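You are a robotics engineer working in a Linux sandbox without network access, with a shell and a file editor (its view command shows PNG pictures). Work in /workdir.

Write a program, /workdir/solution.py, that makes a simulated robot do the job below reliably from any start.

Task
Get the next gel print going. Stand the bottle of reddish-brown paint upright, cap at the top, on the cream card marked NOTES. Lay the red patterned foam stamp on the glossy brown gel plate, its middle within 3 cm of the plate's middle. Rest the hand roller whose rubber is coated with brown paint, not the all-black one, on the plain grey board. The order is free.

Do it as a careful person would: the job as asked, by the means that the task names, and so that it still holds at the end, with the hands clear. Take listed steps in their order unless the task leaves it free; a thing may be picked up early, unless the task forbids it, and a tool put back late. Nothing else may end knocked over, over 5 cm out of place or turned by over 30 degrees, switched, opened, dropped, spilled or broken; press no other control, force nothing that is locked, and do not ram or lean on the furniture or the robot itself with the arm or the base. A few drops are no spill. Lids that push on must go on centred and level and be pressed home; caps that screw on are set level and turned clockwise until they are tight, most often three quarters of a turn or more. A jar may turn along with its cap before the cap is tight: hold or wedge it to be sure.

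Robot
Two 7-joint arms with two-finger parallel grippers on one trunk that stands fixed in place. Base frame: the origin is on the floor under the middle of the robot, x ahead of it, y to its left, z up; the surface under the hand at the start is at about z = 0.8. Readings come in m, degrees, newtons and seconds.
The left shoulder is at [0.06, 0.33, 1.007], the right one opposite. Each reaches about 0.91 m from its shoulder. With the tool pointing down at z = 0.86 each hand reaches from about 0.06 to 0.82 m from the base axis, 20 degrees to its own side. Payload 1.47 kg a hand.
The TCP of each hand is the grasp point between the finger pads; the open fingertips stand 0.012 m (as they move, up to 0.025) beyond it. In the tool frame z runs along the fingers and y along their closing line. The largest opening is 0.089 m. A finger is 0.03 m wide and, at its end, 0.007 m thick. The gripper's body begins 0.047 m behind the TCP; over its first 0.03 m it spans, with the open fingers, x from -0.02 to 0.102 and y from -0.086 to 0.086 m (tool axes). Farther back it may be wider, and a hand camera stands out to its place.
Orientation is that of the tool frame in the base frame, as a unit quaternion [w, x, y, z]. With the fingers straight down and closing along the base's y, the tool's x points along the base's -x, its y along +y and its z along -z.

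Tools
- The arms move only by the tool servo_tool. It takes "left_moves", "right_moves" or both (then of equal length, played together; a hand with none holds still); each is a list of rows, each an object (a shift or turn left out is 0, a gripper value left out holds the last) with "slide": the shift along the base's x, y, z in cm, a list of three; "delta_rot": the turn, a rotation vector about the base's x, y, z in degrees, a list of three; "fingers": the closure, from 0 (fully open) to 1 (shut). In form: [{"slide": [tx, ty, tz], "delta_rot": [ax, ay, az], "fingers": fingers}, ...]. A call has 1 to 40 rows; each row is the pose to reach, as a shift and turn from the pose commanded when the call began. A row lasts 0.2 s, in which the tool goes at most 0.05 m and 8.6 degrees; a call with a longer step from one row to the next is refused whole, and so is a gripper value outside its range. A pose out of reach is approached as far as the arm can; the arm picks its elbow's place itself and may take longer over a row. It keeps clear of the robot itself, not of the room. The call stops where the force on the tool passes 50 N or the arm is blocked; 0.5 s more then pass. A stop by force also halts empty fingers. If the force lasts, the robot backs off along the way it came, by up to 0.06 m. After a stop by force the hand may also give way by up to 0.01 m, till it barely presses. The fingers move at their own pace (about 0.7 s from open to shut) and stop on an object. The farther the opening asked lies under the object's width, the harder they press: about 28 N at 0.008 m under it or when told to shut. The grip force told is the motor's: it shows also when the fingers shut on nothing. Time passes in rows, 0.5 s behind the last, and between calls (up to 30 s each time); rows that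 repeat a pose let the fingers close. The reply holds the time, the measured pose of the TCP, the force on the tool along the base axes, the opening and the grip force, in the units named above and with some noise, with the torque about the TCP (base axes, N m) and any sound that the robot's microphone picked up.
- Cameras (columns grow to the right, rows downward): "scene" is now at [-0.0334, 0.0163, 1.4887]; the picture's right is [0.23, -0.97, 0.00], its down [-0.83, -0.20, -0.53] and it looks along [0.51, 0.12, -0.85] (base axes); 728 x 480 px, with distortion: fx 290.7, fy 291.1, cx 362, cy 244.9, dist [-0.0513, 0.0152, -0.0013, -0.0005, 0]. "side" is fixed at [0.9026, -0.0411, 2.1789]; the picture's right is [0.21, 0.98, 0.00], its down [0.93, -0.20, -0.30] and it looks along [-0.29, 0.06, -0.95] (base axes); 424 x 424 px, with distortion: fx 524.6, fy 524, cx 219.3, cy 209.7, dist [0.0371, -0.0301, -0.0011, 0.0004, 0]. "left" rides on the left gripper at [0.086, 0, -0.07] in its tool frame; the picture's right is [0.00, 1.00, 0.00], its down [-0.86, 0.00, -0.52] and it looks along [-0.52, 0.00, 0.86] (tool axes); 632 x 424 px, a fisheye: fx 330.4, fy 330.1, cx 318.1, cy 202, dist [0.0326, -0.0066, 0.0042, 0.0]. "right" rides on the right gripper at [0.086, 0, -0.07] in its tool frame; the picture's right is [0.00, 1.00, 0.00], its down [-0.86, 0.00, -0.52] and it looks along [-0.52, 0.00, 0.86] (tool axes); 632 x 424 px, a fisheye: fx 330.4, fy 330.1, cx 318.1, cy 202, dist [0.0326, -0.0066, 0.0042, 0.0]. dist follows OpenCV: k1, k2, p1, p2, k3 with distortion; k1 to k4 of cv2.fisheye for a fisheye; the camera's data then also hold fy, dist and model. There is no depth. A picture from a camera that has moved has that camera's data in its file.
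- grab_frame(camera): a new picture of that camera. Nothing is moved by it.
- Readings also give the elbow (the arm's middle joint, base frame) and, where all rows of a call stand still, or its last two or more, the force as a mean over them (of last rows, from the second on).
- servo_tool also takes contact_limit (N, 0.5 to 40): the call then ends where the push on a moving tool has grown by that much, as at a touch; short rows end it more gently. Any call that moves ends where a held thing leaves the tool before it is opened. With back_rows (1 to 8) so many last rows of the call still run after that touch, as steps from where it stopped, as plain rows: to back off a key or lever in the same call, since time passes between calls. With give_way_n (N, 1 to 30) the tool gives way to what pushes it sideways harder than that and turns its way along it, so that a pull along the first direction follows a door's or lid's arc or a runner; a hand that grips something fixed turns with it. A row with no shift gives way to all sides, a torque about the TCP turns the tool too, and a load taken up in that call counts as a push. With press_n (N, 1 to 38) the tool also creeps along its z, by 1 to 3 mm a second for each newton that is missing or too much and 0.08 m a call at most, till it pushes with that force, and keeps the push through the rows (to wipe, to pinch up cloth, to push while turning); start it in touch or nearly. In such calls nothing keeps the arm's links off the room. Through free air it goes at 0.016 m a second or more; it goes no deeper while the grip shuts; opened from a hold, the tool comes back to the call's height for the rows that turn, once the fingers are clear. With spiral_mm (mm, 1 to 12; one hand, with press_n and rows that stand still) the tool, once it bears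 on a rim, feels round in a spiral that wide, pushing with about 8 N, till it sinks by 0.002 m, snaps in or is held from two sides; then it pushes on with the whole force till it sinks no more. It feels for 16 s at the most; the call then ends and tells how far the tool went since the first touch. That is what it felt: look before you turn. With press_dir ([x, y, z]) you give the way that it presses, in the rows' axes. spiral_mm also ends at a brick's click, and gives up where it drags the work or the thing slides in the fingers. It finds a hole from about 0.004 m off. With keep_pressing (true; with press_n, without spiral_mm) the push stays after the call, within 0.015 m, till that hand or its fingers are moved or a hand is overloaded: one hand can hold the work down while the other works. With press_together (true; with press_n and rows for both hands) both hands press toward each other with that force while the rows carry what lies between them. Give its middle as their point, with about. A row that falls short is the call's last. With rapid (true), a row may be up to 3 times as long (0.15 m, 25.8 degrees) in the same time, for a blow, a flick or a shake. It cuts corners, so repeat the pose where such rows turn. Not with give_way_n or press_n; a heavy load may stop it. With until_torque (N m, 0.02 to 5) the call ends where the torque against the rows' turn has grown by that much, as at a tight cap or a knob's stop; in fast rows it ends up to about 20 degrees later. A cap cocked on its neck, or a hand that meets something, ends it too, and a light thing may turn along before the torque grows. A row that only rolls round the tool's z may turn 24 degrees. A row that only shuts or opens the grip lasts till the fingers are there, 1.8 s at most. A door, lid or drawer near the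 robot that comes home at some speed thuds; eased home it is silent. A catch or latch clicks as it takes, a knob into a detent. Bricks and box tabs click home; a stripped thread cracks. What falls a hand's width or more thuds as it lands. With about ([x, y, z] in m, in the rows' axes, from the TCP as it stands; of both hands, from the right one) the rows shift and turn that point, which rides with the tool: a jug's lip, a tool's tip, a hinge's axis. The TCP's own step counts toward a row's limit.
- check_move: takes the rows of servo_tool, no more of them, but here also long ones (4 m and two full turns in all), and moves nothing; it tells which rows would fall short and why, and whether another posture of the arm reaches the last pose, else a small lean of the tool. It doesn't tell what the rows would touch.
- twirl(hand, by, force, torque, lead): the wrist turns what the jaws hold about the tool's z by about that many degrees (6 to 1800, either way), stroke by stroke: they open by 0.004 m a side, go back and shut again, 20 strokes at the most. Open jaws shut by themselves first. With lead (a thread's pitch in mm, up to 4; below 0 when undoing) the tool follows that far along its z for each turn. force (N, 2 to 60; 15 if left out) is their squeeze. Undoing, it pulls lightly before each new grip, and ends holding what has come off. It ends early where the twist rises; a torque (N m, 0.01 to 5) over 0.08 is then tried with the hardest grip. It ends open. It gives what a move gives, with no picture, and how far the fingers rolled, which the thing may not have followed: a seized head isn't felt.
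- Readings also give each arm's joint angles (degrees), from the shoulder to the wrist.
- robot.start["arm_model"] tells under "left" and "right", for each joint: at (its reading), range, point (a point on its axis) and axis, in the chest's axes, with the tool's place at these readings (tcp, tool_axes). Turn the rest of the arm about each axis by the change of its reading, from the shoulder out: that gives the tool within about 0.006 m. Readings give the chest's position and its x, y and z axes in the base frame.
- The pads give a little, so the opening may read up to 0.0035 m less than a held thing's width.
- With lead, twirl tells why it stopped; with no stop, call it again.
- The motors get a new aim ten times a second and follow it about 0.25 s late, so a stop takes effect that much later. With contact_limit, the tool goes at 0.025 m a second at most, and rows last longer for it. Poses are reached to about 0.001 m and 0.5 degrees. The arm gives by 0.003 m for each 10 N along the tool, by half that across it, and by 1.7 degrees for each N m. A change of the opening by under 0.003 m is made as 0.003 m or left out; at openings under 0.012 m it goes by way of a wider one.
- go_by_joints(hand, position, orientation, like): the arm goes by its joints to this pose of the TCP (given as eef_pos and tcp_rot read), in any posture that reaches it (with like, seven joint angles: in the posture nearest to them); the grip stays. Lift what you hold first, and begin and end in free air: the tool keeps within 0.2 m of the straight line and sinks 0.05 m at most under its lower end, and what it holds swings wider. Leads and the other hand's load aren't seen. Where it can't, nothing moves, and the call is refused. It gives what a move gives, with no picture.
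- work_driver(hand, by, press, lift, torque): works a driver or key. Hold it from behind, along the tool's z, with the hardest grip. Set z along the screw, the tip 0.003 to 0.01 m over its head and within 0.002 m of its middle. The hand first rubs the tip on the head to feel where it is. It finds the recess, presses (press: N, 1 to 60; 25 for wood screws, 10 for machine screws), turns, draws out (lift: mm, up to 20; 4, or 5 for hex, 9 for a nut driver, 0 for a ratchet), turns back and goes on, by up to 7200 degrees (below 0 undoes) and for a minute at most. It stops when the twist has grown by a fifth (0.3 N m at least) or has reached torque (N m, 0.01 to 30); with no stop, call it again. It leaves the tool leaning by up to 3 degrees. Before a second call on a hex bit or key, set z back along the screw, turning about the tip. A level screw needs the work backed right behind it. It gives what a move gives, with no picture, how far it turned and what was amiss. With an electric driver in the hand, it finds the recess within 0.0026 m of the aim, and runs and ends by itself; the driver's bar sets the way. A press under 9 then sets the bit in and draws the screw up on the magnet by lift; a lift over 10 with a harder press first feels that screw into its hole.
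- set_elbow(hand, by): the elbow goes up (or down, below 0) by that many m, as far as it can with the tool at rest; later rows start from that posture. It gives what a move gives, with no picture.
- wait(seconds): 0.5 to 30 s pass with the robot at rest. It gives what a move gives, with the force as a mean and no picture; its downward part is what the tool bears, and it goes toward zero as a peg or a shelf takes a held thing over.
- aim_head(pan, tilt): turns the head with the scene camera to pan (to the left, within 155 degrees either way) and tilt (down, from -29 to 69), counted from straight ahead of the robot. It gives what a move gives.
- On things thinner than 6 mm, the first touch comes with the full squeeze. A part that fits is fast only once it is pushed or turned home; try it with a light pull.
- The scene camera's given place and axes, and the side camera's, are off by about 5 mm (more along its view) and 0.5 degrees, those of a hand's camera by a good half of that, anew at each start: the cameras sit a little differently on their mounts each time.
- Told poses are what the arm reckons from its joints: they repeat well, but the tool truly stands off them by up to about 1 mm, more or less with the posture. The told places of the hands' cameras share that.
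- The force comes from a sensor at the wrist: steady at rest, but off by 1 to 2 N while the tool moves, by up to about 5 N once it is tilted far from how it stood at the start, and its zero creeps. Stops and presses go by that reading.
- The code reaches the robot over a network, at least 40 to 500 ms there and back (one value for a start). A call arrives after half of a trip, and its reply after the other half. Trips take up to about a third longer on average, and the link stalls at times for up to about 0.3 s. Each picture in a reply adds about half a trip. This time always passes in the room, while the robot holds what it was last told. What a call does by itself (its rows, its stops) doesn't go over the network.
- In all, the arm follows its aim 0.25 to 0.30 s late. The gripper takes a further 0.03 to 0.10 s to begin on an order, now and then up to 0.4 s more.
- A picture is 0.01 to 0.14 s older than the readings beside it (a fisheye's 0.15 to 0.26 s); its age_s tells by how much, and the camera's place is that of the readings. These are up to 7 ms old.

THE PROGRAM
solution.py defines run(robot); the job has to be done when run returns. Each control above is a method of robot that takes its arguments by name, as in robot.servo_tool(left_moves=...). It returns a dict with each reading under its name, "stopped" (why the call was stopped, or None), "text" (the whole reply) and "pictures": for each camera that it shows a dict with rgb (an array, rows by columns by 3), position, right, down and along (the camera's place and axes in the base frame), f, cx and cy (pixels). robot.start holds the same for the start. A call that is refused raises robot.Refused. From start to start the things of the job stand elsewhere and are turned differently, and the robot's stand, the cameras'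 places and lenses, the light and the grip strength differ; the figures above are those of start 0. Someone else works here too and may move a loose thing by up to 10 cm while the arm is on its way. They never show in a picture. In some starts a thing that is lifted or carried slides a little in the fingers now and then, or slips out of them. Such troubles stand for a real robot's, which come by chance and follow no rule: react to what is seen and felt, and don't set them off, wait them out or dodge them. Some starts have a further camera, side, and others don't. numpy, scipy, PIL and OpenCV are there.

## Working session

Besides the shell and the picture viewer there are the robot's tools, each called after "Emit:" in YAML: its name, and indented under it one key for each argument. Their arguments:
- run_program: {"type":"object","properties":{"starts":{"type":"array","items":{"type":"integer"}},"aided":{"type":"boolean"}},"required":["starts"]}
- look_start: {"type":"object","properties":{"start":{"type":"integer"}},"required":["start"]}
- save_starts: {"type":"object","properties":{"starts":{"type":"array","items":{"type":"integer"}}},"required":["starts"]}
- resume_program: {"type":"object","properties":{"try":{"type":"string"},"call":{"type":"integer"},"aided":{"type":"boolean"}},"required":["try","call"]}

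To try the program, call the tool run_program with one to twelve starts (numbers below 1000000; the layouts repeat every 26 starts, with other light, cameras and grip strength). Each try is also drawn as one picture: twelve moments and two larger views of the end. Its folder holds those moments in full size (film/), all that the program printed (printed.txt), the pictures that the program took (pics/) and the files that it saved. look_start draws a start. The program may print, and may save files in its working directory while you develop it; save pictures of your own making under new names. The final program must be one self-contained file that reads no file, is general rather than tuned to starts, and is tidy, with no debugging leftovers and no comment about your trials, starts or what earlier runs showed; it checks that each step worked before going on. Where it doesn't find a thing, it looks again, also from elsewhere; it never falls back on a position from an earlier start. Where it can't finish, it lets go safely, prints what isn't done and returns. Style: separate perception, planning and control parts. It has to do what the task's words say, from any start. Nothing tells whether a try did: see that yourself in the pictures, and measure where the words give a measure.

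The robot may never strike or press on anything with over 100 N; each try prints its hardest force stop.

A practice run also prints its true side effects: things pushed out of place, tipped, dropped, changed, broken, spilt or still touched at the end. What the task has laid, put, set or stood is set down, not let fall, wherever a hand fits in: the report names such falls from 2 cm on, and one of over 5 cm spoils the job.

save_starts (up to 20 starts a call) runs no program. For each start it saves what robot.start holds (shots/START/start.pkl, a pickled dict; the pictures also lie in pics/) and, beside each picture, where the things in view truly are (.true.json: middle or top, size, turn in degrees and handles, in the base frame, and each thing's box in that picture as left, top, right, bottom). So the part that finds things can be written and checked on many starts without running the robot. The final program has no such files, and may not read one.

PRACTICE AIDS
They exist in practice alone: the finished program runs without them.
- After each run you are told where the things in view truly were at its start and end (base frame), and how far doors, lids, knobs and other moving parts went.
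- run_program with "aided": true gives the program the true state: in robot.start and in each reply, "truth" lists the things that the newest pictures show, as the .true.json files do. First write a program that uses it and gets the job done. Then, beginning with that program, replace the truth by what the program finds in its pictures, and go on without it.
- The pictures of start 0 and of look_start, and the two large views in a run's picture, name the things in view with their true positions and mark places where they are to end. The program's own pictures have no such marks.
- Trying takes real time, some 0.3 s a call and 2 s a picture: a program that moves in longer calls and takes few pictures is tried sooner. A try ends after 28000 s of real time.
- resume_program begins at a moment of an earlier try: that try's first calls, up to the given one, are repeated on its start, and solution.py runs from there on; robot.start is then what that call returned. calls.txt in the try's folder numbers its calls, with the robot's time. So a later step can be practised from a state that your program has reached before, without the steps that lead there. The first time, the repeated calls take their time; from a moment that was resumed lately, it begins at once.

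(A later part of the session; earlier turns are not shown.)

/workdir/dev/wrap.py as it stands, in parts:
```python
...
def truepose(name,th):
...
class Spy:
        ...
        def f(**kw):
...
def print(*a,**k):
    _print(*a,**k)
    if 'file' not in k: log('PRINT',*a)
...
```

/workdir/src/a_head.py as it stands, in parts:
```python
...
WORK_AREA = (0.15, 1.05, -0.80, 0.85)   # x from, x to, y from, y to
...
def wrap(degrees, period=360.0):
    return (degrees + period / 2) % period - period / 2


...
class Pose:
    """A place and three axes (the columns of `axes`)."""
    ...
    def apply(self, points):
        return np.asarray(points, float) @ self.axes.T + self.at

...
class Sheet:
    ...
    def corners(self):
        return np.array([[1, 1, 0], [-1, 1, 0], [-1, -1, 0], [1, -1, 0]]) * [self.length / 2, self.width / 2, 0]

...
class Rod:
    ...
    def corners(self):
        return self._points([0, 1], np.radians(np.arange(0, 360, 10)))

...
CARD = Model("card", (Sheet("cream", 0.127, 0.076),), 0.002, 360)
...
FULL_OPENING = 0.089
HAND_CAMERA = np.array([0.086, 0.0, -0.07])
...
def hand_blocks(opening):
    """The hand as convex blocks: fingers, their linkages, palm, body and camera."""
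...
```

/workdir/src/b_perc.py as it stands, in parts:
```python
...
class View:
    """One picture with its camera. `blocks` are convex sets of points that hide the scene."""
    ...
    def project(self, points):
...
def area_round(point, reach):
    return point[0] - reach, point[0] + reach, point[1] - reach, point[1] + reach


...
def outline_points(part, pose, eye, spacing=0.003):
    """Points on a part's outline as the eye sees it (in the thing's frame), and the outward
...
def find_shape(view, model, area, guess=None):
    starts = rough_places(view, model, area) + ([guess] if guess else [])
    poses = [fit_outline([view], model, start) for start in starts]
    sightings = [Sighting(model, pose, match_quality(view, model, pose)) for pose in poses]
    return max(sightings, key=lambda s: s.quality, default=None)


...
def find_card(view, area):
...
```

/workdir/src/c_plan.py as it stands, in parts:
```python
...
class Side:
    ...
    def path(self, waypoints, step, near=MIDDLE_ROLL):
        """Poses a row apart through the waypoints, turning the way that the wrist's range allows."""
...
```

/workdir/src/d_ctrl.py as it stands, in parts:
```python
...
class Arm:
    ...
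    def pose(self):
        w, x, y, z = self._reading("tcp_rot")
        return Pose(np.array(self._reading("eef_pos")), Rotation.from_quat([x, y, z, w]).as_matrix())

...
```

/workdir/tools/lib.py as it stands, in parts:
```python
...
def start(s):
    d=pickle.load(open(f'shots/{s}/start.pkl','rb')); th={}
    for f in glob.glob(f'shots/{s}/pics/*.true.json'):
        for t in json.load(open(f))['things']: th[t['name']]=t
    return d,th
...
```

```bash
    if tp: e=f"err {np.round((r.pose.at-tp[0])[:2]*1000)} {0 if tp[1] is None or not r.model.period else wrap(r.pose.heading-tp[1],r.model.period):.1f}"
    log('   see',model.name+('^' if r.model is not model else ''),f'q{r.quality:.2f}',np.round(r.pose.at[:2],3),f'{r.pose.heading:.0f}',e,'REJECTED' if r.quality<keep else '')
    return r if r.quality>=keep else None
_print=print
def print(*a,**k):
    _print(*a,**k)
    if 'file' not in k: log('PRINT',*a)
_run=run
def run(robot):
    try: _run(Spy(robot))
    except Exception: print(traceback.format_exc()[-1500:])
E
cat > build.sh <<'E'
#!/bin/bash
cd /workdir
cat src/a_head.py src/b_perc.py src/c_plan.py src/d_ctrl.py src/e_job.py > final.py
if [ "$1" = final ]; then cp final.py solution.py; else cat final.py dev/wrap.py $1 > solution.py; fi
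python -c "import ast;ast.parse(open('solution.py').read())" && wc -l solution.py
E
chmod +x build.sh; ./build.sh
cat > tools/plan1.py <<'E'
import sys,time; sys.path.insert(0,'tools')
from lib import *
exec(open('final.py').read())
exec(open('dev/wrap.py').read().split('LOG=')[0]); exec('def truepose'+open('dev/wrap.py').read().split('def truepose')[1].split('class Spy')[0])
for s in range(26):
    d,th=start(s); job=Job.__new__(Job); job.known={}
    for m in (STAMP,PLATE,BOARD,CARD,ROLLER,BOTTLE):
        c,h=truepose(m.name,th); job.known[m.name]=Sighting(m,resting(m,c[0],c[1],h),1)
    out=f'{s:2d}'; t=time.time()
    for ch in CHORES:
        try: tr=job.plan(ch,{sd:sd.parking() for sd in SIDES})
        except Setback as e: out+=' | NONE'; continue
        thing=job.known[ch.thing.name]; held=tr.pick.inverse()@thing.pose; load=held.apply(ch.thing.corners())
        obs=[o for o in job.obstacles(ch) if o.model is not ch.place]
        ps=plan_carry(tr.side,tr.pick,tr.place,load,ch.carry_gap,obs)
        hand=np.concatenate(hand_blocks(ch.opening))
        g=lambda P: min(o.gap(P) for o in obs)*1000
        out+=f" | {tr.side.name[0]} x{held.inverse().at[0]*1000:3.0f} e{tr.side.ease(tr.pick):.1f}/{tr.side.ease(tr.place):.1f} r{tr.side.roll(tr.pick):3.0f}>{tr.side.roll(tr.place):3.0f} h{min(o.gap(tr.pick.apply(hand)) for o in job.obstacles(ch))*1000:3.0f} n{len(ps)} c{g(np.concatenate([p.apply(load) for p in ps])):3.0f}/{g(np.concatenate([p.apply(hand) for p in ps])):3.0f}"
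        if ch is BottleChore: out+=f" lean{math.degrees(math.acos(-tr.pick.axes[2,2])):.0f}"
        job.known[ch.thing.name]=Sighting(thing.model,tr.place@held,1)
    print(out,f'{time.time()-t:.1f}s')
E
python tools/plan1.py
```

```text
1164 solution.py
 0 | l x  0 e1.0/1.0 r167>203 h130 n19 c104/ 95 | r x  3 e1.0/1.0 r 47> 91 h 69 n31 c 41/ 70 | l x 15 e1.0/1.0 r 48>123 h 58 n55 c 47/ 59 lean28 0.3s
 1 | l x  0 e1.0/1.0 r185>206 h123 n23 c104/ 95 | r x  3 e1.0/1.0 r 36>159 h 69 n49 c 43/ 70 | l x 15 e1.0/1.0 r 47>123 h 58 n55 c 28/ 59 lean28 0.4s
 2 | l x  0 e1.0/1.0 r120>206 h 79 n29 c137/104 | r x  3 e1.0/1.0 r 71>182 h 81 n44 c 45/ 65 | l x 15 e1.0/0.8 r 47>185 h 58 n61 c 40/ 59 lean28 0.4s
 3 | l x  0 e1.0/1.0 r147>203 h159 n22 c 84/ 91 | r x  3 e1.0/1.0 r175>216 h 35 n34 c  2/ 41 | l x 15 e1.0/1.0 r 48>103 h 58 n54 c 65/ 59 lean28 0.3s
 4 | l x  0 e1.0/1.0 r163>203 h 67 n16 c104/ 95 | r x  3 e1.0/1.0 r 47>132 h 69 n33 c 47/ 70 | l x 15 e1.0/1.0 r 48>124 h 27 n55 c 53/ 29 lean28 0.3s
 5 | l x  0 e1.0/1.0 r190>203 h239 n31 c132/104 | r x  3 e1.0/1.0 r 59> 83 h 68 n24 c 24/ 69 | l x 15 e1.0/1.0 r 48> 99 h 52 n57 c 61/ 53 lean28 0.3s
 6 | l x  0 e1.0/1.0 r219>201 h212 n34 c107/ 98 | r x  3 e1.0/1.0 r144>208 h 55 n37 c 33/ 59 | l x 15 e1.0/1.0 r 44>137 h 58 n47 c 59/ 59 lean28 0.3s
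 7 | l x  0 e1.0/1.0 r170>212 h187 n24 c137/104 | r x  3 e1.0/1.0 r 69> 63 h 90 n22 c 75/ 93 | l x 15 e1.0/1.0 r 55> 88 h 58 n55 c 46/ 59 lean28 0.3s
 8 | l x  0 e1.0/1.0 r213>203 h 44 n23 c104/ 95 | r x  3 e1.0/1.0 r227>193 h 51 n23 c 45/ 54 | l x 15 e1.0/1.0 r 48>120 h 58 n56 c 71/ 59 lean28 0.3s
 9 | l x  0 e1.0/1.0 r190>211 h145 n22 c 83/ 79 | r x  3 e1.0/1.0 r214>249 h 46 n31 c 25/ 47 | l x 15 e1.0/0.9 r 50>181 h 58 n54 c 43/ 59 lean28 0.3s
10 | l x  0 e1.0/1.0 r188>209 h248 n32 c 95/ 84 | r x  3 e1.0/1.0 r208>192 h 29 n21 c 30/ 35 | l x 15 e1.0/1.0 r 51>146 h 58 n58 c 52/ 59 lean28 0.3s
11 | l x  0 e1.0/1.0 r147>203 h223 n25 c137/104 | r x  3 e1.0/1.0 r 74>176 h 69 n45 c 59/ 71 | l x 15 e1.0/1.0 r 48> 93 h 58 n49 c 52/ 59 lean28 0.4s
12 | l x  0 e1.0/1.0 r153>209 h215 n24 c104/ 95 | r x  3 e1.0/1.0 r 41> 39 h 69 n29 c 41/ 70 | l x 15 e1.0/1.0 r 51>109 h 58 n54 c 62/ 59 lean28 0.3s
13 | l x  0 e1.0/1.0 r159>214 h140 n23 c104/ 95 | r x  3 e1.0/1.0 r 35> 82 h 69 n36 c 47/ 70 | l x 15 e1.0/1.0 r 54> 89 h 58 n56 c 40/ 59 lean28 0.3s
14 | l x  0 e1.0/1.0 r229>209 h220 n37 c 95/ 93 | r x  3 e1.0/1.0 r125> 69 h 22 n21 c 37/ 29 | l x 15 e1.0/1.0 r 51>106 h 58 n55 c 53/ 59 lean28 0.3s
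15 | l x  0 e1.0/1.0 r171>206 h230 n28 c115/ 98 | r x  3 e1.0/1.0 r 38>154 h 36 n52 c 11/ 36 | l x 15 e1.0/1.0 r 47>140 h 58 n47 c 54/ 59 lean28 0.4s
16 | l x  0 e1.0/1.0 r226>209 h200 n33 c122/104 | r x  3 e1.0/1.0 r 74>155 h 69 n37 c 34/ 69 | l x 15 e1.0/1.0 r 51>126 h 58 n56 c 46/ 59 lean28 0.4s
17 | l x  0 e1.0/1.0 r169>206 h183 n26 c137/104 | r x  3 e1.0/1.0 r 43> 43 h 68 n34 c 43/ 70 | l x 15 e1.0/1.0 r 52> 86 h 58 n53 c 43/ 59 lean28 0.3s
18 | l x  0 e1.0/1.0 r 43> 37 h222 n40 c 88/ 72 | l x  3 e1.0/1.0 r 66> 58 h 69 n12 c 45/ 70 | l x 15 e1.0/1.0 r 58> 98 h 35 n52 c 47/ 35 lean28 0.3s
19 | l x  0 e1.0/1.0 r180>209 h 99 n19 c138/105 | r x  3 e1.0/1.0 r202>264 h 22 n35 c  4/ 29 | l x 15 e1.0/1.0 r 52>108 h 58 n54 c 53/ 59 lean28 0.3s
20 | l x  0 e1.0/1.0 r218>206 h209 n34 c137/104 | r x  3 e1.0/1.0 r 50>170 h 66 n48 c 24/ 67 | l x 15 e1.0/1.0 r 52>101 h 58 n55 c 39/ 59 lean28 0.4s
21 | l x  0 e1.0/1.0 r224>211 h206 n34 c137/104 | r x  3 e1.0/1.0 r 59>139 h 69 n44 c 10/ 61 | l x 15 e1.0/0.9 r 50>166 h 58 n60 c 41/ 59 lean28 0.4s
22 | l x  0 e1.0/1.0 r 58>206 h 84 n38 c104/ 95 | r x  3 e1.0/1.0 r 53>189 h 69 n54 c 47/ 55 | l x 15 e1.0/1.0 r 52>103 h 58 n56 c 68/ 59 lean28 0.4s
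23 | l x  0 e1.0/1.0 r135>201 h 65 n23 c104/ 95 | r x  3 e1.0/1.0 r 42>172 h 69 n49 c 47/ 60 | l x 15 e1.0/1.0 r 44>118 h 58 n56 c 54/ 59 lean28 0.4s
24 | l x  0 e1.0/1.0 r169>214 h134 n20 c123/104 | r x  3 e1.0/1.0 r 36>122 h 44 n54 c 23/ 44 | l x 15 e1.0/1.0 r 54>107 h 58 n57 c 23/ 59 lean28 0.3s
25 | l x  0 e1.0/1.0 r226>206 h 85 n24 c104/ 95 | r x  3 e1.0/1.0 r 36> 95 h 69 n40 c 47/ 70 | l x 15 e1.0/1.0 r 47>103 h 58 n56 c 42/ 59 lean28 0.4s
```

Emit:
run_program:
  starts: [0,2]
  aided: true

```text
start 0: the program ran to its end; ended at 1300 s after 577 calls; force stops 0; side effects: none; picture: runs/009_start0/film.png
truly, at the start (base frame, m): burnt sienna paint bottle middle [0.552, -0.06, 0.829], turned -90.0 degrees; chipboard journal card middle [0.776, 0.104, 0.801], turned 148.0 degrees; damask foam stamp middle [0.431, 0.454, 0.804], turned 95.0 degrees; gel plate face top [0.48, 0.15, 0.809], turned -90.0 degrees; sienna brayer middle [0.32, -0.05, 0.813], turned -90.0 degrees; greyboard cover middle [0.411, -0.247, 0.801], turned 13.0 degrees; burnt sienna paint bottle lid middle [0.48, -0.06, 0.829], turned to 0.0 degrees (shut 0.0, open 150.0); sienna brayer roller middle [0.4, -0.05, 0.816], turned to -2.6 degrees (shut 0.0, open 360.0); gel printing plate middle [0.48, 0.15, 0.804], turned -90.0 degrees; bottom tea-dyed page middle [0.71, -0.285, 0.8], its own corners [[0.567, -0.182, 0.8], [0.574, -0.398, 0.801], [0.853, -0.388, 0.8], [0.846, -0.172, 0.8]], 100% lying open; middle tea-dyed page middle [0.713, -0.289, 0.801], its own corners [[0.574, -0.18, 0.8], [0.573, -0.396, 0.801], [0.851, -0.398, 0.8], [0.853, -0.182, 0.801]], 100% lying open; top tea-dyed page middle [0.716, -0.293, 0.801], its own corners [[0.582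, -0.178, 0.801], [0.571, -0.394, 0.801], [0.85, -0.408, 0.801], [0.861, -0.193, 0.801]], 100% lying open; spare black brayer middle [0.668, -0.49, 0.813], turned -87.0 degrees
truly, at the end (base frame, m): burnt sienna paint bottle middle [0.779, 0.099, 0.87], turned 47.0 degrees; chipboard journal card middle [0.776, 0.104, 0.801], turned 148.0 degrees; damask foam stamp middle [0.479, 0.149, 0.813], turned 90.0 degrees; gel plate face top [0.48, 0.15, 0.809], turned -90.0 degrees; sienna brayer middle [0.412, -0.247, 0.816], turned -166.0 degrees; greyboard cover middle [0.411, -0.247, 0.801], turned 13.0 degrees; sienna brayer roller middle [0.432, -0.324, 0.818], turned to -4.6 degrees (shut 0.0, open 360.0)
truly, parts that move: burnt sienna paint bottle lid turns from 0 (shut) to 150 (open) degrees: 0 at the start, 0 to 0 on the way, -0 at the end; sienna brayer roller turns from 0 (shut) to 360 (open) degrees: -2.6 at the start, -4.8 to -2.6 on the way, -4.6 at the end; spare black brayer roller turns from 0 (shut) to 360 (open) degrees: 0 at the start, 0 to 0 on the way, 0 at the end; pewter grey paint tube lid turns from 0 (shut) to 150 (open) degrees: -0 at the start, -0 to -0 on the way, -0 at the end; lime green paint bottle lid turns from 0 (shut) to 150 (open) degrees: 0 at the start, 0 to 0 on the way, 0 at the end; turquoise paint tube lid turns from 0 (shut) to 150 (open) degrees: -0 at the start, -0 to -0 on the way, -0 at the end
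Setback with the stamp: the second finger did not get down beside the stamp.
Setback with the bottle: the bottle is no longer under the hand.
Setback with the bottle: the bottle is no longer under the hand.
Setback with the bottle: the bottle is nowhere to be seen.
Setback with the bottle: the bottle is nowhere to be seen.
Setback with the bottle: the bottle is nowhere to be seen.
Setback with the bottle: the bottle is nowhere to be seen.
Setback with the bottle: the bottle is nowhere to be seen.
Setback with the bottle: the bottle is nowhere to be seen.
Setback with the bottle: the bottle is nowhere to be seen.
Not done: the paint bottle does not stand on the NOTES card.

start 2: the program ran to its end; ended at 1821 s after 841 calls; force stops 0; side effects: none; picture: runs/009_start2/film.png
truly, at the start (base frame, m): burnt sienna paint bottle middle [0.602, -0.11, 0.829], turned -90.0 degrees; chipboard journal card middle [0.857, 0.066, 0.801], turned 58.0 degrees; damask foam stamp middle [0.433, 0.358, 0.804], turned -146.0 degrees; gel plate face top [0.53, 0.1, 0.809], turned -90.0 degrees; sienna brayer middle [0.388, -0.145, 0.813], turned -132.0 degrees; greyboard cover middle [0.456, -0.346, 0.801], turned -94.0 degrees; sienna brayer roller middle [0.447, -0.198, 0.816], turned to -2.5 degrees (shut 0.0, open 360.0); burnt sienna paint bottle lid middle [0.53, -0.11, 0.829], turned to 0.0 degrees (shut 0.0, open 150.0); gel printing plate middle [0.53, 0.1, 0.804], turned -90.0 degrees; bottom tea-dyed page middle [0.76, -0.335, 0.8], its own corners [[0.617, -0.232, 0.8], [0.624, -0.448, 0.801], [0.903, -0.438, 0.8], [0.896, -0.222, 0.8]], 100% lying open
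truly, at the end (base frame, m): burnt sienna paint bottle middle [0.859, 0.065, 0.87], turned 96.0 degrees; chipboard journal card middle [0.857, 0.066, 0.801], turned 58.0 degrees; damask foam stamp middle [0.526, 0.097, 0.813], turned -90.0 degrees; gel plate face top [0.53, 0.1, 0.809], turned -90.0 degrees; sienna brayer middle [0.46, -0.349, 0.816], turned 87.0 degrees; greyboard cover middle [0.456, -0.346, 0.801], turned -94.0 degrees; sienna brayer roller middle [0.38, -0.344, 0.818], turned to -7.3 degrees (shut 0.0, open 360.0)
truly, parts that move: sienna brayer roller turns from 0 (shut) to 360 (open) degrees: -2.5 at the start, -7.6 to -2.5 on the way, -7.3 at the end; burnt sienna paint bottle lid turns from 0 (shut) to 150 (open) degrees: 0 at the start, 0 to 0 on the way, -0 at the end; spare black brayer roller turns from 0 (shut) to 360 (open) degrees: 0 at the start, 0 to 0 on the way, 0 at the end; lime green paint bottle lid turns from 0 (shut) to 150 (open) degrees: 0 at the start, 0 to 0 on the way, 0 at the end; pewter grey paint tube lid turns from 0 (shut) to 150 (open) degrees: -0 at the start, -0 to -0 on the way, -0 at the end; turquoise paint tube lid turns from 0 (shut) to 150 (open) degrees: -0 at the start, -0 to -0 on the way, -0 at the end
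Setback with the bottle: the bottle is nowhere to be seen.
Setback with the bottle: the bottle is nowhere to be seen.
Setback with the bottle: the bottle is nowhere to be seen.
Setback with the bottle: the bottle is nowhere to be seen.
Setback with the bottle: the bottle is nowhere to be seen.
Setback with the bottle: the bottle is nowhere to be seen.
Setback with the bottle: the bottle is nowhere to be seen.
Setback with the bottle: the bottle is nowhere to be seen.
Setback with the bottle: the bottle is nowhere to be seen.
Setback with the bottle: the bottle is nowhere to be seen.
Setback with the bottle: the bottle is nowhere to be seen.
Setback with the bottle: the bottle is nowhere to be seen.
Setback with the bottle: the bottle is nowhere to be seen.
Not done: the paint bottle does not stand on the NOTES card.
```

```bash
cd /workdir && head -150 runs/009_start0/log.txt | cut -c1-170
```

```text
[1] t6 L n24   [0.22, 0.6198, 1.077] q7 -61.4 F [0.1, 0.1, 0.3] w 0.0889 0.1 
[2] t11 R n24   [0.2197, -0.6207, 1.0772] q7 -55.6 F [-0.1, 0.2, -0.1] w 0.0889 0.1 
[5] snap 1 scene
   see plate q0.93 [0.489 0.157] 0 err [9. 7.] 0.2 
   see stamp q0.98 [0.437 0.461] 5 err [6. 7.] 0.4 
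   see board q0.83 [ 0.422 -0.239] 104 err [11.  8.] 0.8 
   see roller q0.97 [ 0.336 -0.044] 0 err [9. 6.] 0.2 
   see card q0.95 [0.787 0.114] 149 err [11. 10.] 1.3 
   see bottle q0.72 [ 0.559 -0.051] 180 err [12.  9.] -0.2 
[6] t24 L n10   [0.4085, 0.4852, 0.9998] q7 -62.4 F [-1.4, -1.7, 0.5] w 0.0889 0.0 
[8] snap 2 left
   see stamp q0.97 [0.434 0.453] 5 err [ 3. -1.] 0.1 
[9] t28 L n12   [0.4824, 0.1938, 1.0] q7 -75.9 F [-1.3, -1.8, -0.3] w 0.0889 0.1 
[11] snap 3 left
   see plate q0.77 [0.481 0.148] 0 err [ 1. -2.] 0.3 
[12] t31 L n1  f0.00 [0.4824, 0.1938, 1.0] q7 -75.9 F [-1.1, -1.8, -0.2] w 0.0889 0.1 
[13] t36 L n20   [0.4341, 0.4539, 0.9545] q7 -2.5 F [-0.4, -0.1, -0.1] w 0.0889 0.1 
[15] snap 4 left
   see stamp q0.90 [0.434 0.455] 5 err [3. 1.] -0.0 
[16] t40 L n6   [0.4337, 0.4542, 0.8898] q7 -5.0 F [0.2, -0.1, -0.2] w 0.0889 0.1 
[18] snap 5 left
   see stamp q0.74 [0.434 0.454] 5 err [3. 0.] -0.2 
[19] t43 L n5   [0.435, 0.4448, 0.8361] q7 3.7 F [0.3, 0.6, 0.1] w 0.0889 0.1 
      TRUE ask foam stamp [0.431, 0.454, 0.804] -> [0.456, 0.547, 0.804] yaw 95.0 -> 91.0 tilt 0 
[20] t46 L n9 feel  [0.4345, 0.4449, 0.8211] q7 2.6 F [0.6, 0.5, -0.1] w 0.0889 0.0 
      TRUE ask foam stamp [0.456, 0.547, 0.804] -> [0.457, 0.551, 0.804] yaw 91.0 -> 91.0 tilt 0 
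[21] t48 L n7   [0.4339, 0.4571, 0.8207] q7 -0.5 F [0.5, 0.3, -0.2] w 0.0889 0.0 
[22] t50 L n9 feel  [0.4338, 0.4594, 0.8172] q7 -10.8 F [-0.4, 0.8, 1.7] w 0.0889 0.0 STOP 7 (left hand): the force on the tool changed by as much
PRINT Setback with the stamp: the second finger did not get down beside the stamp.
[23] t51 L n1  f0.00 [0.4341, 0.4589, 0.8173] q7 -11.2 F [-0.1, 1.4, 2.4] w 0.0889 0.0 
[24] t54 L n7   [0.4337, 0.4551, 0.8969] q7 -3.5 F [0.4, 0.0, 0.0] w 0.0889 0.2 
[25] t57 L n12   [0.3987, 0.4471, 0.9994] q7 24.3 F [0.3, -0.2, 0.4] w 0.0889 0.0 
[27] snap 6 left
   see stamp q0.98 [0.461 0.55 ] 1 err [ 4. -0.] -0.4 
[28] t61 L n8   [0.4322, 0.5262, 1.0] q7 39.2 F [0.3, 0.4, 0.0] w 0.0889 0.0 
[30] snap 7 left
   see stamp q0.96 [0.461 0.551] 1 err [4. 1.] -0.4 
[31] t67 L n16   [0.4452, 0.1605, 0.9998] q7 18.0 F [-1.0, -1.2, 0.5] w 0.0889 0.1 
[33] snap 8 left
   see plate q0.71 [0.481 0.148] 0 err [ 1. -2.] 0.4 
[34] t69 L n1  f0.00 [0.4452, 0.1605, 0.9999] q7 18.0 F [-1.0, -1.2, 0.6] w 0.0889 0.0 
[35] t73 L n14   [0.4598, 0.5522, 0.9542] q7 -26.5 F [0.1, -0.3, 0.1] w 0.0889 0.1 
[37] snap 9 left
   see stamp q0.93 [0.461 0.55 ] 1 err [4. 0.] -0.1 
[38] t77 L n6   [0.4611, 0.5506, 0.8898] q7 -32.7 F [0.3, -0.2, -0.1] w 0.0889 0.0 
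[40] snap 10 left
   see stamp q0.76 [0.46  0.551] 0 err [3. 1.] -0.6 
[41] t80 L n5   [0.4602, 0.5413, 0.8361] q7 -27.4 F [0.4, 0.4, 0.0] w 0.0889 0.1 
[42] t83 L n9 feel  [0.4601, 0.5415, 0.8207] q7 -30.7 F [0.5, 0.2, 0.1] w 0.0889 0.0 
[43] t85 L n7   [0.4607, 0.5523, 0.8211] q7 -32.2 F [0.4, 0.0, 0.0] w 0.0889 0.0 
      TRUE ask foam stamp [0.457, 0.55, 0.804] -> [0.458, 0.554, 0.804] yaw 91.0 -> 91.0 tilt 0  in left: [-3.  1. 17.]
[44] t88 L n10 feel  [0.4594, 0.5565, 0.8146] q7 -44.0 F [0.1, -0.1, -0.1] w 0.0889 0.1 
[45] t90 L n9  f0.33 [0.4597, 0.5572, 0.8233] q7 -42.7 F [0.1, -0.2, -0.2] w 0.0644 12.6 
[46] t96 L n25   [0.4808, 0.148, 0.833] q7 17.2 F [0.0, -0.1, -0.3] w 0.0641 11.9 
      TRUE ask foam stamp [0.457, 0.557, 0.806] -> [0.479, 0.149, 0.815] yaw 91.0 -> 90.0 tilt 0  in left: [-2. -1. 18.]
[47] t98 L n12 feel  [0.4808, 0.148, 0.8305] q7 16.9 F [0.1, 0.1, 0.2] w 0.0641 11.8 STOP 4 (left hand): the force on the tool changed by as much
[48] t100 L n9  f0.00 [0.4814, 0.1476, 0.8222] q7 16.2 F [0.2, -0.2, 0.0] w 0.0889 0.1 
[49] t103 L n8   [0.481, 0.1487, 0.9228] q7 23.1 F [0.3, 0.1, -0.1] w 0.0889 0.0 
[50] t106 L n9   [0.444, 0.147, 0.9995] q7 58.0 F [-0.6, -0.9, 0.4] w 0.0889 0.0 
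[52] snap 11 left
   see stamp^ q0.99 [0.482 0.148] 1 err [ 3. -1.] 0.8 
[53] t108 L n2   [0.444, 0.1484, 1.0007] q7 57.7 F [-0.4, -0.8, 0.4] w 0.0889 0.0 
[55] snap 12 left
   see plate q0.67 [0.482 0.149] -0 err [ 2. -1.] -0.5 
[56] t113 L n12   [0.3065, -0.0188, 0.9993] q7 37.8 F [-1.0, -1.6, 0.3] w 0.0889 0.2 
[58] snap 13 left
   see roller q0.84 [ 0.329 -0.053] -0 err [ 2. -3.] -0.2 
[59] t118 L n9   [0.393, -0.216, 0.9998] q7 31.1 F [-1.0, -2.0, 0.1] w 0.0889 0.0 
[61] snap 14 left
   see board q1.00 [ 0.413 -0.25 ] 103 err [ 2. -3.] 0.3 
[62] t125 L n25   [0.2198, 0.6205, 1.0769] q7 -32.6 F [0.2, -0.1, 0.0] w 0.0889 0.1 
[63] t127 R n1  f0.49 [0.2199, -0.6203, 1.0769] q7 -55.7 F [0.0, 0.1, 0.1] w 0.0446 0.1 
[64] t132 R n24   [0.3262, -0.0522, 0.9686] q7 -125.0 F [0.1, 0.2, 0.0] w 0.0446 0.1 
[66] snap 15 right
   see roller q0.86 [ 0.324 -0.051] -1 err [-3. -1.] -0.8 
[67] t136 R n6   [0.3236, -0.0517, 0.9026] q7 -124.6 F [0.0, 0.4, 0.3] w 0.0446 0.1 
[69] snap 16 right
   see roller q0.88 [ 0.323 -0.051] -0 err [-4. -1.] -0.3 
[70] t142 R n16 feel  [0.3259, -0.0512, 0.8277] q7 -128.6 F [-0.1, 0.2, 0.1] w 0.0446 0.0 
[71] t143 R n1  f1.00 [0.3261, -0.0511, 0.8281] q7 -128.6 F [0.3, -0.1, 0.3] w 0.0184 28.0 
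[72] t151 R n32   [0.414, -0.2525, 0.8491] q7 -78.8 F [-0.2, 0.2, -1.5] w 0.0184 27.9 
      TRUE sienna brayer [0.321, -0.051, 0.813] -> [0.413, -0.247, 0.834] yaw -90.0 -> -166.0 tilt 2  in right: [ 6.  0. 15.]
[73] t154 R n21 feel  [0.4139, -0.2517, 0.8309] q7 -80.5 F [0.1, 0.5, -1.4] w 0.0184 27.9 STOP 12 (right hand): the force on the tool changed by as mu
      TRUE sienna brayer [0.413, -0.247, 0.834] -> [0.413, -0.246, 0.816] yaw -166.0 -> -166.0 tilt 2  in right: [ 6.  1. 15.]
[74] t155 R n1  f0.49 [0.4137, -0.2519, 0.8307] q7 -80.5 F [-0.1, 0.3, 0.0] w 0.0454 0.1 
[75] t157 R n8   [0.4138, -0.2483, 0.9308] q7 -76.0 F [-0.1, 0.1, -0.2] w 0.0454 0.0 
[76] t161 R n12   [0.4061, -0.2861, 0.9993] q7 -75.6 F [0.2, 0.2, 0.2] w 0.0454 0.1 
[78] snap 17 right
   see roller q0.97 [ 0.414 -0.25 ] -75 err [1. 4.] 0.6 
[79] t164 R n2   [0.4069, -0.2861, 1.0001] q7 -75.7 F [0.2, 0.5, 0.3] w 0.0454 0.1 
[81] snap 18 right
   see board q0.97 [ 0.412 -0.244] 103 err [1. 3.] 0.1 
[82] t169 R n16   [0.4875, 0.01, 1.0004] q7 -100.2 F [0.2, 0.1, -0.1] w 0.0454 0.1 
[84] snap 19 right
   see bottle q0.35 [ 0.558 -0.059] 176 err [11.  1.] -3.8 REJECTED
[85] t176 R n21   [0.219, -0.6203, 1.0763] q7 -47.4 F [-0.2, 0.4, 0.1] w 0.0454 0.0 
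[88] snap 20 scene
   see bottle q0.69 [ 0.559 -0.049] -178 err [12. 11.] 1.6 
[89] t185 R n21   [0.4869, 0.0124, 0.9996] q7 -100.8 F [-0.1, 0.1, 0.0] w 0.0454 0.0 
[91] snap 21 right
   see bottle q0.34 [ 0.558 -0.059] 176 err [11.  1.] -3.8 REJECTED
[92] t192 R n21   [0.2199, -0.6202, 1.0779] q7 -46.5 F [0.0, -0.1, 0.0] w 0.0454 0.1 
[95] snap 22 scene
   see bottle q0.71 [ 0.555 -0.045] -178 err [ 8. 15.] 1.6 
[96] t201 R n21   [0.4822, 0.0153, 0.9988] q7 -100.5 F [-0.1, 0.2, 0.0] w 0.0454 0.2 
[98] snap 23 right
   see bottle q0.30 [ 0.559 -0.059] 176 err [11.  1.] -3.7 REJECTED
[99] t207 R n21   [0.2203, -0.6201, 1.0772] q7 -45.9 F [0.0, 0.1, 0.1] w 0.0454 0.1 
[102] snap 24 scene
   see bottle q0.71 [ 0.561 -0.055] -177 err [13.  5.] 3.0 
[103] t217 R n21   [0.4878, 0.0069, 1.0004] q7 -102.5 F [-0.2, 0.1, 0.2] w 0.0454 0.1 
[105] snap 25 right
   see bottle q0.38 [ 0.558 -0.059] 177 err [11.  1.] -3.0 
[106] t224 R n21   [0.22, -0.6202, 1.0768] q7 -45.0 F [-0.5, 0.1, 0.2] w 0.0454 0.0 
[107] t229 L n22   [0.7585, 0.1373, 0.9999] q7 -0.3 F [-1.1, -1.6, 0.0] w 0.0889 0.0 
[109] snap 26 left
   see card q0.97 [0.779 0.101] 148 err [ 3. -3.] 0.2 
[110] t233 L n1  f0.00 [0.7584, 0.1376, 0.9996] q7 -0.3 F [-1.1, -1.7, 0.1] w 0.0889 0.0 
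[111] t239 L n26   [0.4771, -0.0544, 0.9562] q7 -90.8 F [-0.3, -1.2, 0.2] w 0.0889 0.0 
[113] snap 27 left
   see bottle q0.61 [ 0.55  -0.059] -177 err [2. 1.] 2.5 
[114] t242 L n4   [0.4692, -0.0637, 0.9561] q7 -84.8 F [-0.5, -0.9, 0.2] w 0.0889 0.0 
[116] snap 28 left
   see bottle q0.60 [ 0.55  -0.059] -177 err [2. 1.] 2.9 
[117] t246 L n6   [0.4993, -0.0618, 0.8987] q7 -83.3 F [-0.5, -0.6, -0.2] w 0.0889 0.2 
[119] snap 29 left
   see bottle q0.30 [ 0.55  -0.057] -175 err [2. 3.] 4.9 REJECTED
PRINT Setback with the bottle: the bottle is no longer under the hand.
[120] t249 L n1  f0.00 [0.4994, -0.0617, 0.8987] q7 -82.9 F [-0.3, -0.5, 0.2] w 0.0889 0.1 
[121] t251 L n7   [0.4617, -0.0633, 0.9699] q7 -84.9 F [-0.5, -0.6, 0.0] w 0.0889 0.1 
[122] t253 L n6   [0.4557, -0.0593, 0.9993] q7 -99.8 F [0.0, -0.4, -0.1] w 0.0889 0.0 
[124] snap 30 left
   see bottle q0.62 [ 0.549 -0.06 ] -177 err [2. 0.] 2.8 
[125] t261 L n25   [0.75, 0.1253, 1.0006] q7 -0.7 F [-1.3, -1.8, 0.0] w 0.0889 0.1 
[127] snap 31 left
   see card q0.97 [0.779 0.101] 148 err [ 3. -3.] 0.1 
[128] t264 L n1  f0.00 [0.7499, 0.1252, 1.0005] q7 -0.7 F [-1.0, -2.0, 0.1] w 0.0889 0.1 
[129] t270 L n26   [0.4685, -0.0643, 0.9552] q7 -85.4 F [-0.1, -0.7, 0.3] w 0.0889 0.1 
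[131] snap 32 left
   see bottle q0.61 [ 0.55  -0.059] -178 err [2. 1.] 2.5 
[132] t274 L n6   [0.4992, -0.0613, 0.8987] q7 -83.6 F [-0.4, -0.6, 0.2] w 0.0889 0.0 
[134] snap 33 left
   see bottle q0.34 [ 0.55  -0.057] -175 err [2. 3.] 4.7 REJECTED
PRINT Setback with the bottle: the bottle is no longer under the hand.
[135] t277 L n1  f0.00 [0.499, -0.0612, 0.8989] q7 -83.6 F [-0.4, -0.7, 0.3] w 0.0889 0.0 
[136] t279 L n7   [0.4617, -0.0623, 0.9696] q7 -85.8 F [-0.1, -0.7, 0.2] w 0.0889 0.1 
[137] t281 L n6   [0.455, -0.0592, 0.9998] q7 -101.2 F [0.2, -0.3, -0.3] w 0.0889 0.1 
[139] snap 34 left
   see bottle q0.64 [ 0.549 -0.06 ] -177 err [ 2. -0.] 2.6 
[140] t289 L n25   [0.7513, 0.1247, 1.0001] q7 -2.9 F [-1.0, -1.7, 0.0] w 0.0889 0.0 
```

```bash
cd /workdir && cat > tools/ev.py <<'E'
import sys,time; sys.path.insert(0,'tools')
from lib import *
exec(open('src/a_head.py').read()+open('src/b_perc.py').read())
_w=open('dev/wrap.py').read()
exec('NAMES='+_w.split('NAMES=')[1].split('\n')[0]); exec('def truepose'+_w.split('def truepose')[1].split('class Spy')[0])
def tool_of(p):
    if p['model']!='fisheye': return None
    r,d,a=[np.array(p[k]) for k in('right','down','along')]; t=math.radians(31.2)
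    x=-math.cos(t)*d-math.sin(t)*a; z=-math.sin(t)*d+math.cos(t)*a
    R=np.column_stack([x,r,z]); return Pose(p['position']-R@HAND_CAMERA,R)
def rpose(r,h):
    w,x,y,z=r[h+'_tcp_rot']; return Pose(np.array(r[h+'_eef_pos']),Rotation.from_quat([x,y,z,w]).as_matrix())
def load(f):
    if not f.endswith('.pkl'):
        s,cam=f.split('/'); d,th=start(int(s)); p=d['pictures'][cam]; r=d
    else:
        d=pickle.load(open(f,'rb')); p=list(d['pictures'].values())[0]; th={t['name']:t for t in d.get('truth') or []}; r=d.get('readings')
    if r: bl=[rpose(r,h).apply(b) for h in('left','right') for b in hand_blocks(r[h+'_grip_width'])]
    else: bl=[tool_of(p).apply(b) for b in hand_blocks(FULL_OPENING)] if tool_of(p) else []
    return View(p,bl),th,r
def err(s,th):
    tp=truepose(s.model.name,th)
    if tp is None: return None
    e=(s.pose.at-tp[0])[:2]*1000
    return np.round(e), 0 if tp[1] is None or not s.model.period else round(wrap(s.pose.heading-tp[1],s.model.period),1)
E
cat > tools/vis.py <<'E'
exec(open('tools/ev.py').read())
rows=[]
for a in sys.argv[1:]:
    f,mn,*rest=a.split(':'); m=globals()[mn]
    if ',' in f: r_,n=f.split(','); f=glob.glob(f'runs/{r_}/snap_{int(n):02d}_*.pkl')[0]
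    v,th,_=load(f); p=v.picture; tp=truepose(m.name,th); area=area_round(tp[0],0.2) if tp else WORK_AREA
    r=find_card(v,area) if m is CARD else find_shape(v,m,area)
    print(a,r and round(r.quality,2),r and np.round(r.pose.at,4),r and round(r.pose.heading,1),r and err(r,th))
    im=p['rgb'].copy(); mp=(np.stack([v.maps['brown']+v.maps['red'],v.maps['grey']+v.maps['red'],v.maps['black']],-1).clip(0,1)*255*(0.4+0.6*v.maps['open'][...,None])).astype(np.uint8)
    if r and not rest:
        q=np.concatenate([v.project(r.pose.apply(pt.corners())) for pt in m.parts]); c=(q.min(0)+q.max(0))/2; h=max((q.max(0)-q.min(0)).max()*0.62,20)
    else: c=np.array([316,212]); h=316
    S=300; k=S/(2*h); A=np.array([[k,0,S/2-k*c[0]],[0,k,S/2-k*c[1]]])
    im,mp=[cv2.warpAffine(i,A,(S,S),flags=cv2.INTER_CUBIC) for i in(im,mp)]
    if r:
        for part in m.outline or m.parts:
            for q in v.project(r.pose.apply(outline_points(part,r.pose,v.eye)[0])):
                q=A@[q[0],q[1],1]
                for i in(im,mp): cv2.circle(i,(int(round(q[0])),int(round(q[1]))),1,(0,255,255),-1)
    rows.append(np.concatenate([im,mp],0))
cv2.imwrite('view/t.png',np.concatenate(rows,1)[...,::-1])
E
grep -n "bottle" runs/009_start0/log.txt | sed -n '20,48p' | cut -c1-150; grep -n -B1 "see bottle" runs/009_start2/log.txt | head -40 | cut -c1-120
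```

```text
163:      TRUE a paint bottle [0.552, -0.057, 0.829] -> [0.597, -0.061, 0.886] yaw -89.0 -> 50.0 tilt 4  in left: [-17.  -1.  13.] lean 30.8
165:      TRUE a paint bottle [0.597, -0.061, 0.886] -> [0.779, 0.101, 0.887] yaw 50.0 -> 50.0 tilt 3  in left: [-16.  -0.  13.] lean 31.7
167:      TRUE a paint bottle [0.779, 0.101, 0.887] -> [0.779, 0.101, 0.871] yaw 50.0 -> 50.0 tilt 3  in left: [-16.  -0.  13.] lean 31.2
172:   see bottle^ q0.72 [0.786 0.1  ] -1 err [7. 1.] 0.0 
183:   see bottle q0.65 [0.878 0.119] 8 err [99. 20.] 0.0 
186:   see bottle^ q0.12 [0.78  0.097] 14 err [ 1. -2.] 0.0 REJECTED
189:   see bottle q0.64 [0.877 0.119] 8 err [98. 20.] 0.0 
192:   see bottle^ q0.12 [0.781 0.097] 21 err [ 2. -2.] 0.0 REJECTED
195:   see bottle q0.73 [0.874 0.119] 7 err [95. 20.] 0.0 
198:   see bottle^ q0.13 [0.781 0.098] 4 err [ 2. -1.] 0.0 REJECTED
201:   see bottle q0.69 [0.886 0.119] 11 err [107.  20.] 0.0 
204:   see bottle^ q0.14 [0.781 0.098] 14 err [ 2. -1.] 0.0 REJECTED
207:   see bottle q0.73 [0.875 0.118] 9 err [96. 19.] 0.0 
210:   see bottle^ q0.13 [0.78  0.097] -3 err [ 1. -2.] 0.0 REJECTED
213:   see bottle^ q0.72 [0.788 0.1  ] -8 err [9. 1.] 0.0 
216:   see bottle^ q0.05 [0.781 0.097] -16 err [ 2. -2.] 0.0 REJECTED
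219:   see bottle^ q0.71 [0.786 0.096] 3 err [ 7. -3.] 0.0 
222:   see bottle^ q0.12 [0.784 0.09 ] 24 err [ 5. -9.] 0.0 REJECTED
225:   see bottle q0.17 [0.255 0.325] 90 err [-524.  226.] 0.0 REJECTED
228:   see bottle^ q0.73 [0.792 0.102] 27 err [13.  3.] 0.0 
231:   see bottle^ q0.13 [0.788 0.089] -12 err [  9. -10.] 0.0 REJECTED
235:   see bottle^ q0.01 [ 0.228 -0.207] -7 err [-551. -306.] 0.0 REJECTED
238:   see bottle q0.00 [ 0.626 -0.552] 106 err [-153. -651.] 0.0 REJECTED
239:PRINT Setback with the bottle: the bottle is nowhere to be seen.
242:   see bottle^ q0.24 [0.788 0.119] 17 err [ 9. 20.] 0.0 REJECTED
245:   see bottle q0.64 [0.879 0.119] 9 err [100.  20.] 0.0 
248:   see bottle^ q0.13 [0.78  0.097] 19 err [ 1. -2.] 0.0 REJECTED
251:   see bottle q0.76 [0.876 0.12 ] 6 err [97. 21.] 0.0 
254:   see bottle^ q0.13 [0.78  0.097] -11 err [ 1. -2.] 0.0 REJECTED
8-   see card q0.90 [0.798 0.092] -122 err [-59.  26.] 179.6 
9:   see bottle q0.48 [ 0.584 -0.108] 175 err [-13.   2.] -4.5 
--
70-[63] snap 14 right
71:   see bottle q0.80 [ 0.6   -0.116] 179 err [ 2. -6.] -1.2 
--
82-[75] snap 17 left
83:   see bottle q0.62 [ 0.597 -0.107] -178 err [-1.  3.] 2.3 
--
85-[78] snap 18 left
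86:   see bottle q0.63 [ 0.596 -0.107] -178 err [-1.  3.] 2.2 
--
88-[81] snap 19 left
89:   see bottle q0.43 [ 0.597 -0.106] -177 err [-0.  4.] 2.8 
--
101-[91] snap 20 left
102:   see bottle^ q0.24 [0.868 0.059] -17 err [ 9. -6.] 0.0 REJECTED
--
104-[95] snap 21 scene
105:   see bottle q0.65 [0.924 0.073] 7 err [65.  8.] 0.0 
--
107-[98] snap 22 left
108:   see bottle^ q0.04 [0.859 0.062] -11 err [ 0. -3.] 0.0 REJECTED
--
110-[102] snap 23 scene
111:   see bottle q0.76 [0.931 0.065] 3 err [72. -0.] 0.0 
--
113-[105] snap 24 left
114:   see bottle q0.05 [0.904 0.03 ] 149 err [ 45. -35.] 0.0 REJECTED
--
116-[109] snap 25 scene
117:   see bottle q0.83 [0.936 0.087] 7 err [77. 22.] 0.0 
--
119-[112] snap 26 left
120:   see bottle^ q0.18 [0.863 0.05 ] -8 err [  4. -15.] 0.0 REJECTED
--
122-[116] snap 27 scene
123:   see bottle q0.65 [0.914 0.072] 7 err [55.  7.] 0.0 
--
125-[119] snap 28 left
```

```bash
cd /workdir && sed -n 160,190p runs/009_start0/log.txt | cut -c1-150; python tools/vis.py 009_start0,19:BOTTLE 009_start0,27:BOTTLE 009_start0,29:BOTTLE 009_start2,20:UPRIGHT_BOTTLE 009_start2,22:UPRIGHT_BOTTLE 009_start2,21:UPRIGHT_BOTTLE
```

```text
[150] t309 L n16 feel  [0.5337, -0.0583, 0.8324] q7 -80.4 F [-0.3, -0.4, 0.3] w 0.0889 0.1 
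[151] t311 L n1  f1.00 [0.5336, -0.0586, 0.8331] q7 -80.4 F [-0.9, -2.1, 2.8] w 0.0598 26.2 
[152] t320 L n40   [0.5939, -0.0584, 0.9067] q7 38.5 F [-2.1, -3.5, -2.7] w 0.0583 23.7 
      TRUE a paint bottle [0.552, -0.057, 0.829] -> [0.597, -0.061, 0.886] yaw -89.0 -> 50.0 tilt 4  in left: [-17.  -1.  13.] lean 30.8
[153] t323 L n14   [0.7767, 0.1042, 0.9073] q7 -33.9 F [-2.4, -3.7, -2.9] w 0.0583 23.5 
      TRUE a paint bottle [0.597, -0.061, 0.886] -> [0.779, 0.101, 0.887] yaw 50.0 -> 50.0 tilt 3  in left: [-16.  -0.  13.] lean 31.7
[154] t326 L n20 feel  [0.777, 0.104, 0.8915] q7 -35.0 F [-1.6, -3.4, -0.9] w 0.058 22.0 STOP 11 (left hand): the force on the tool changed by as muc
      TRUE a paint bottle [0.779, 0.101, 0.887] -> [0.779, 0.101, 0.871] yaw 50.0 -> 50.0 tilt 3  in left: [-16.  -0.  13.] lean 31.2
[155] t328 L n1  f0.00 [0.7769, 0.1038, 0.892] q7 -34.9 F [-2.3, -3.6, 0.2] w 0.0889 0.0 
[156] t330 L n8   [0.7329, 0.18, 0.9398] q7 -34.5 F [-2.6, -3.8, -0.1] w 0.0889 0.0 
[157] t336 L n26   [0.6416, 0.0507, 0.9993] q7 -100.0 F [-0.1, -0.4, 0.1] w 0.0889 0.1 
[159] snap 38 left
   see bottle^ q0.72 [0.786 0.1  ] -1 err [7. 1.] 0.0 
[160] t343 L n23   [0.7506, 0.1256, 0.9997] q7 2.6 F [-1.1, -2.1, 0.0] w 0.0889 0.0 
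[162] snap 39 left
   see card q0.56 [ 0.901 -0.01 ] -4 err [ 125. -114.] -152.1 REJECTED
[163] t351 L n22   [0.2198, 0.62, 1.0775] q7 -31.8 F [0.2, -0.3, -0.2] w 0.0889 0.1 
[166] snap 40 scene
   see plate q0.91 [0.489 0.157] 0 err [9. 7.] 0.3 
   see stamp^ q0.68 [0.483 0.153] 2 err [4. 4.] 1.8 
   see board q0.65 [ 0.422 -0.239] 104 err [11.  8.] 1.2 
   see roller q0.88 [ 0.422 -0.247] -75 err [8. 7.] 1.0 
   see card q0.89 [ 0.859 -0.416] -158 err [  83. -520.] 54.1 
   see bottle q0.65 [0.878 0.119] 8 err [99. 20.] 0.0 
[167] t367 L n22   [0.7996, 0.1842, 0.9988] q7 -0.8 F [-1.9, -3.0, 0.1] w 0.0889 0.1 
[169] snap 41 left
   see bottle^ q0.12 [0.78  0.097] 14 err [ 1. -2.] 0.0 REJECTED
[170] t374 L n22   [0.2197, 0.6196, 1.0776] q7 -31.7 F [0.2, -0.3, -0.6] w 0.0889 0.0 
[173] snap 42 scene
   see bottle q0.64 [0.877 0.119] 8 err [98. 20.] 0.0 
[174] t382 L n22   [0.7987, 0.184, 0.9999] q7 -1.9 F [-1.7, -2.7, 0.1] w 0.0889 0.1 
009_start0,19:BOTTLE 0.35 [ 0.5584 -0.0593  0.829 ] 176.2 (array([11.,  1.]), -3.8)
009_start0,27:BOTTLE 0.6 [ 0.5497 -0.0594  0.829 ] -177.5 (array([2., 1.]), 2.5)
009_start0,29:BOTTLE 0.3 [ 0.5495 -0.0571  0.829 ] -175.1 (array([2., 3.]), 4.9)
009_start2,20:UPRIGHT_BOTTLE 0.24 [0.868  0.0595 0.872 ] -26.9 (array([ 9., -6.]), 0)
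009_start2,22:UPRIGHT_BOTTLE 0.04 [0.8591 0.0617 0.872 ] 18.4 (array([ 0., -3.]), 0)
009_start2,21:UPRIGHT_BOTTLE 0.49 [0.8483 0.0646 0.872 ] 60.0 (array([-11.,  -0.]), 0)
```

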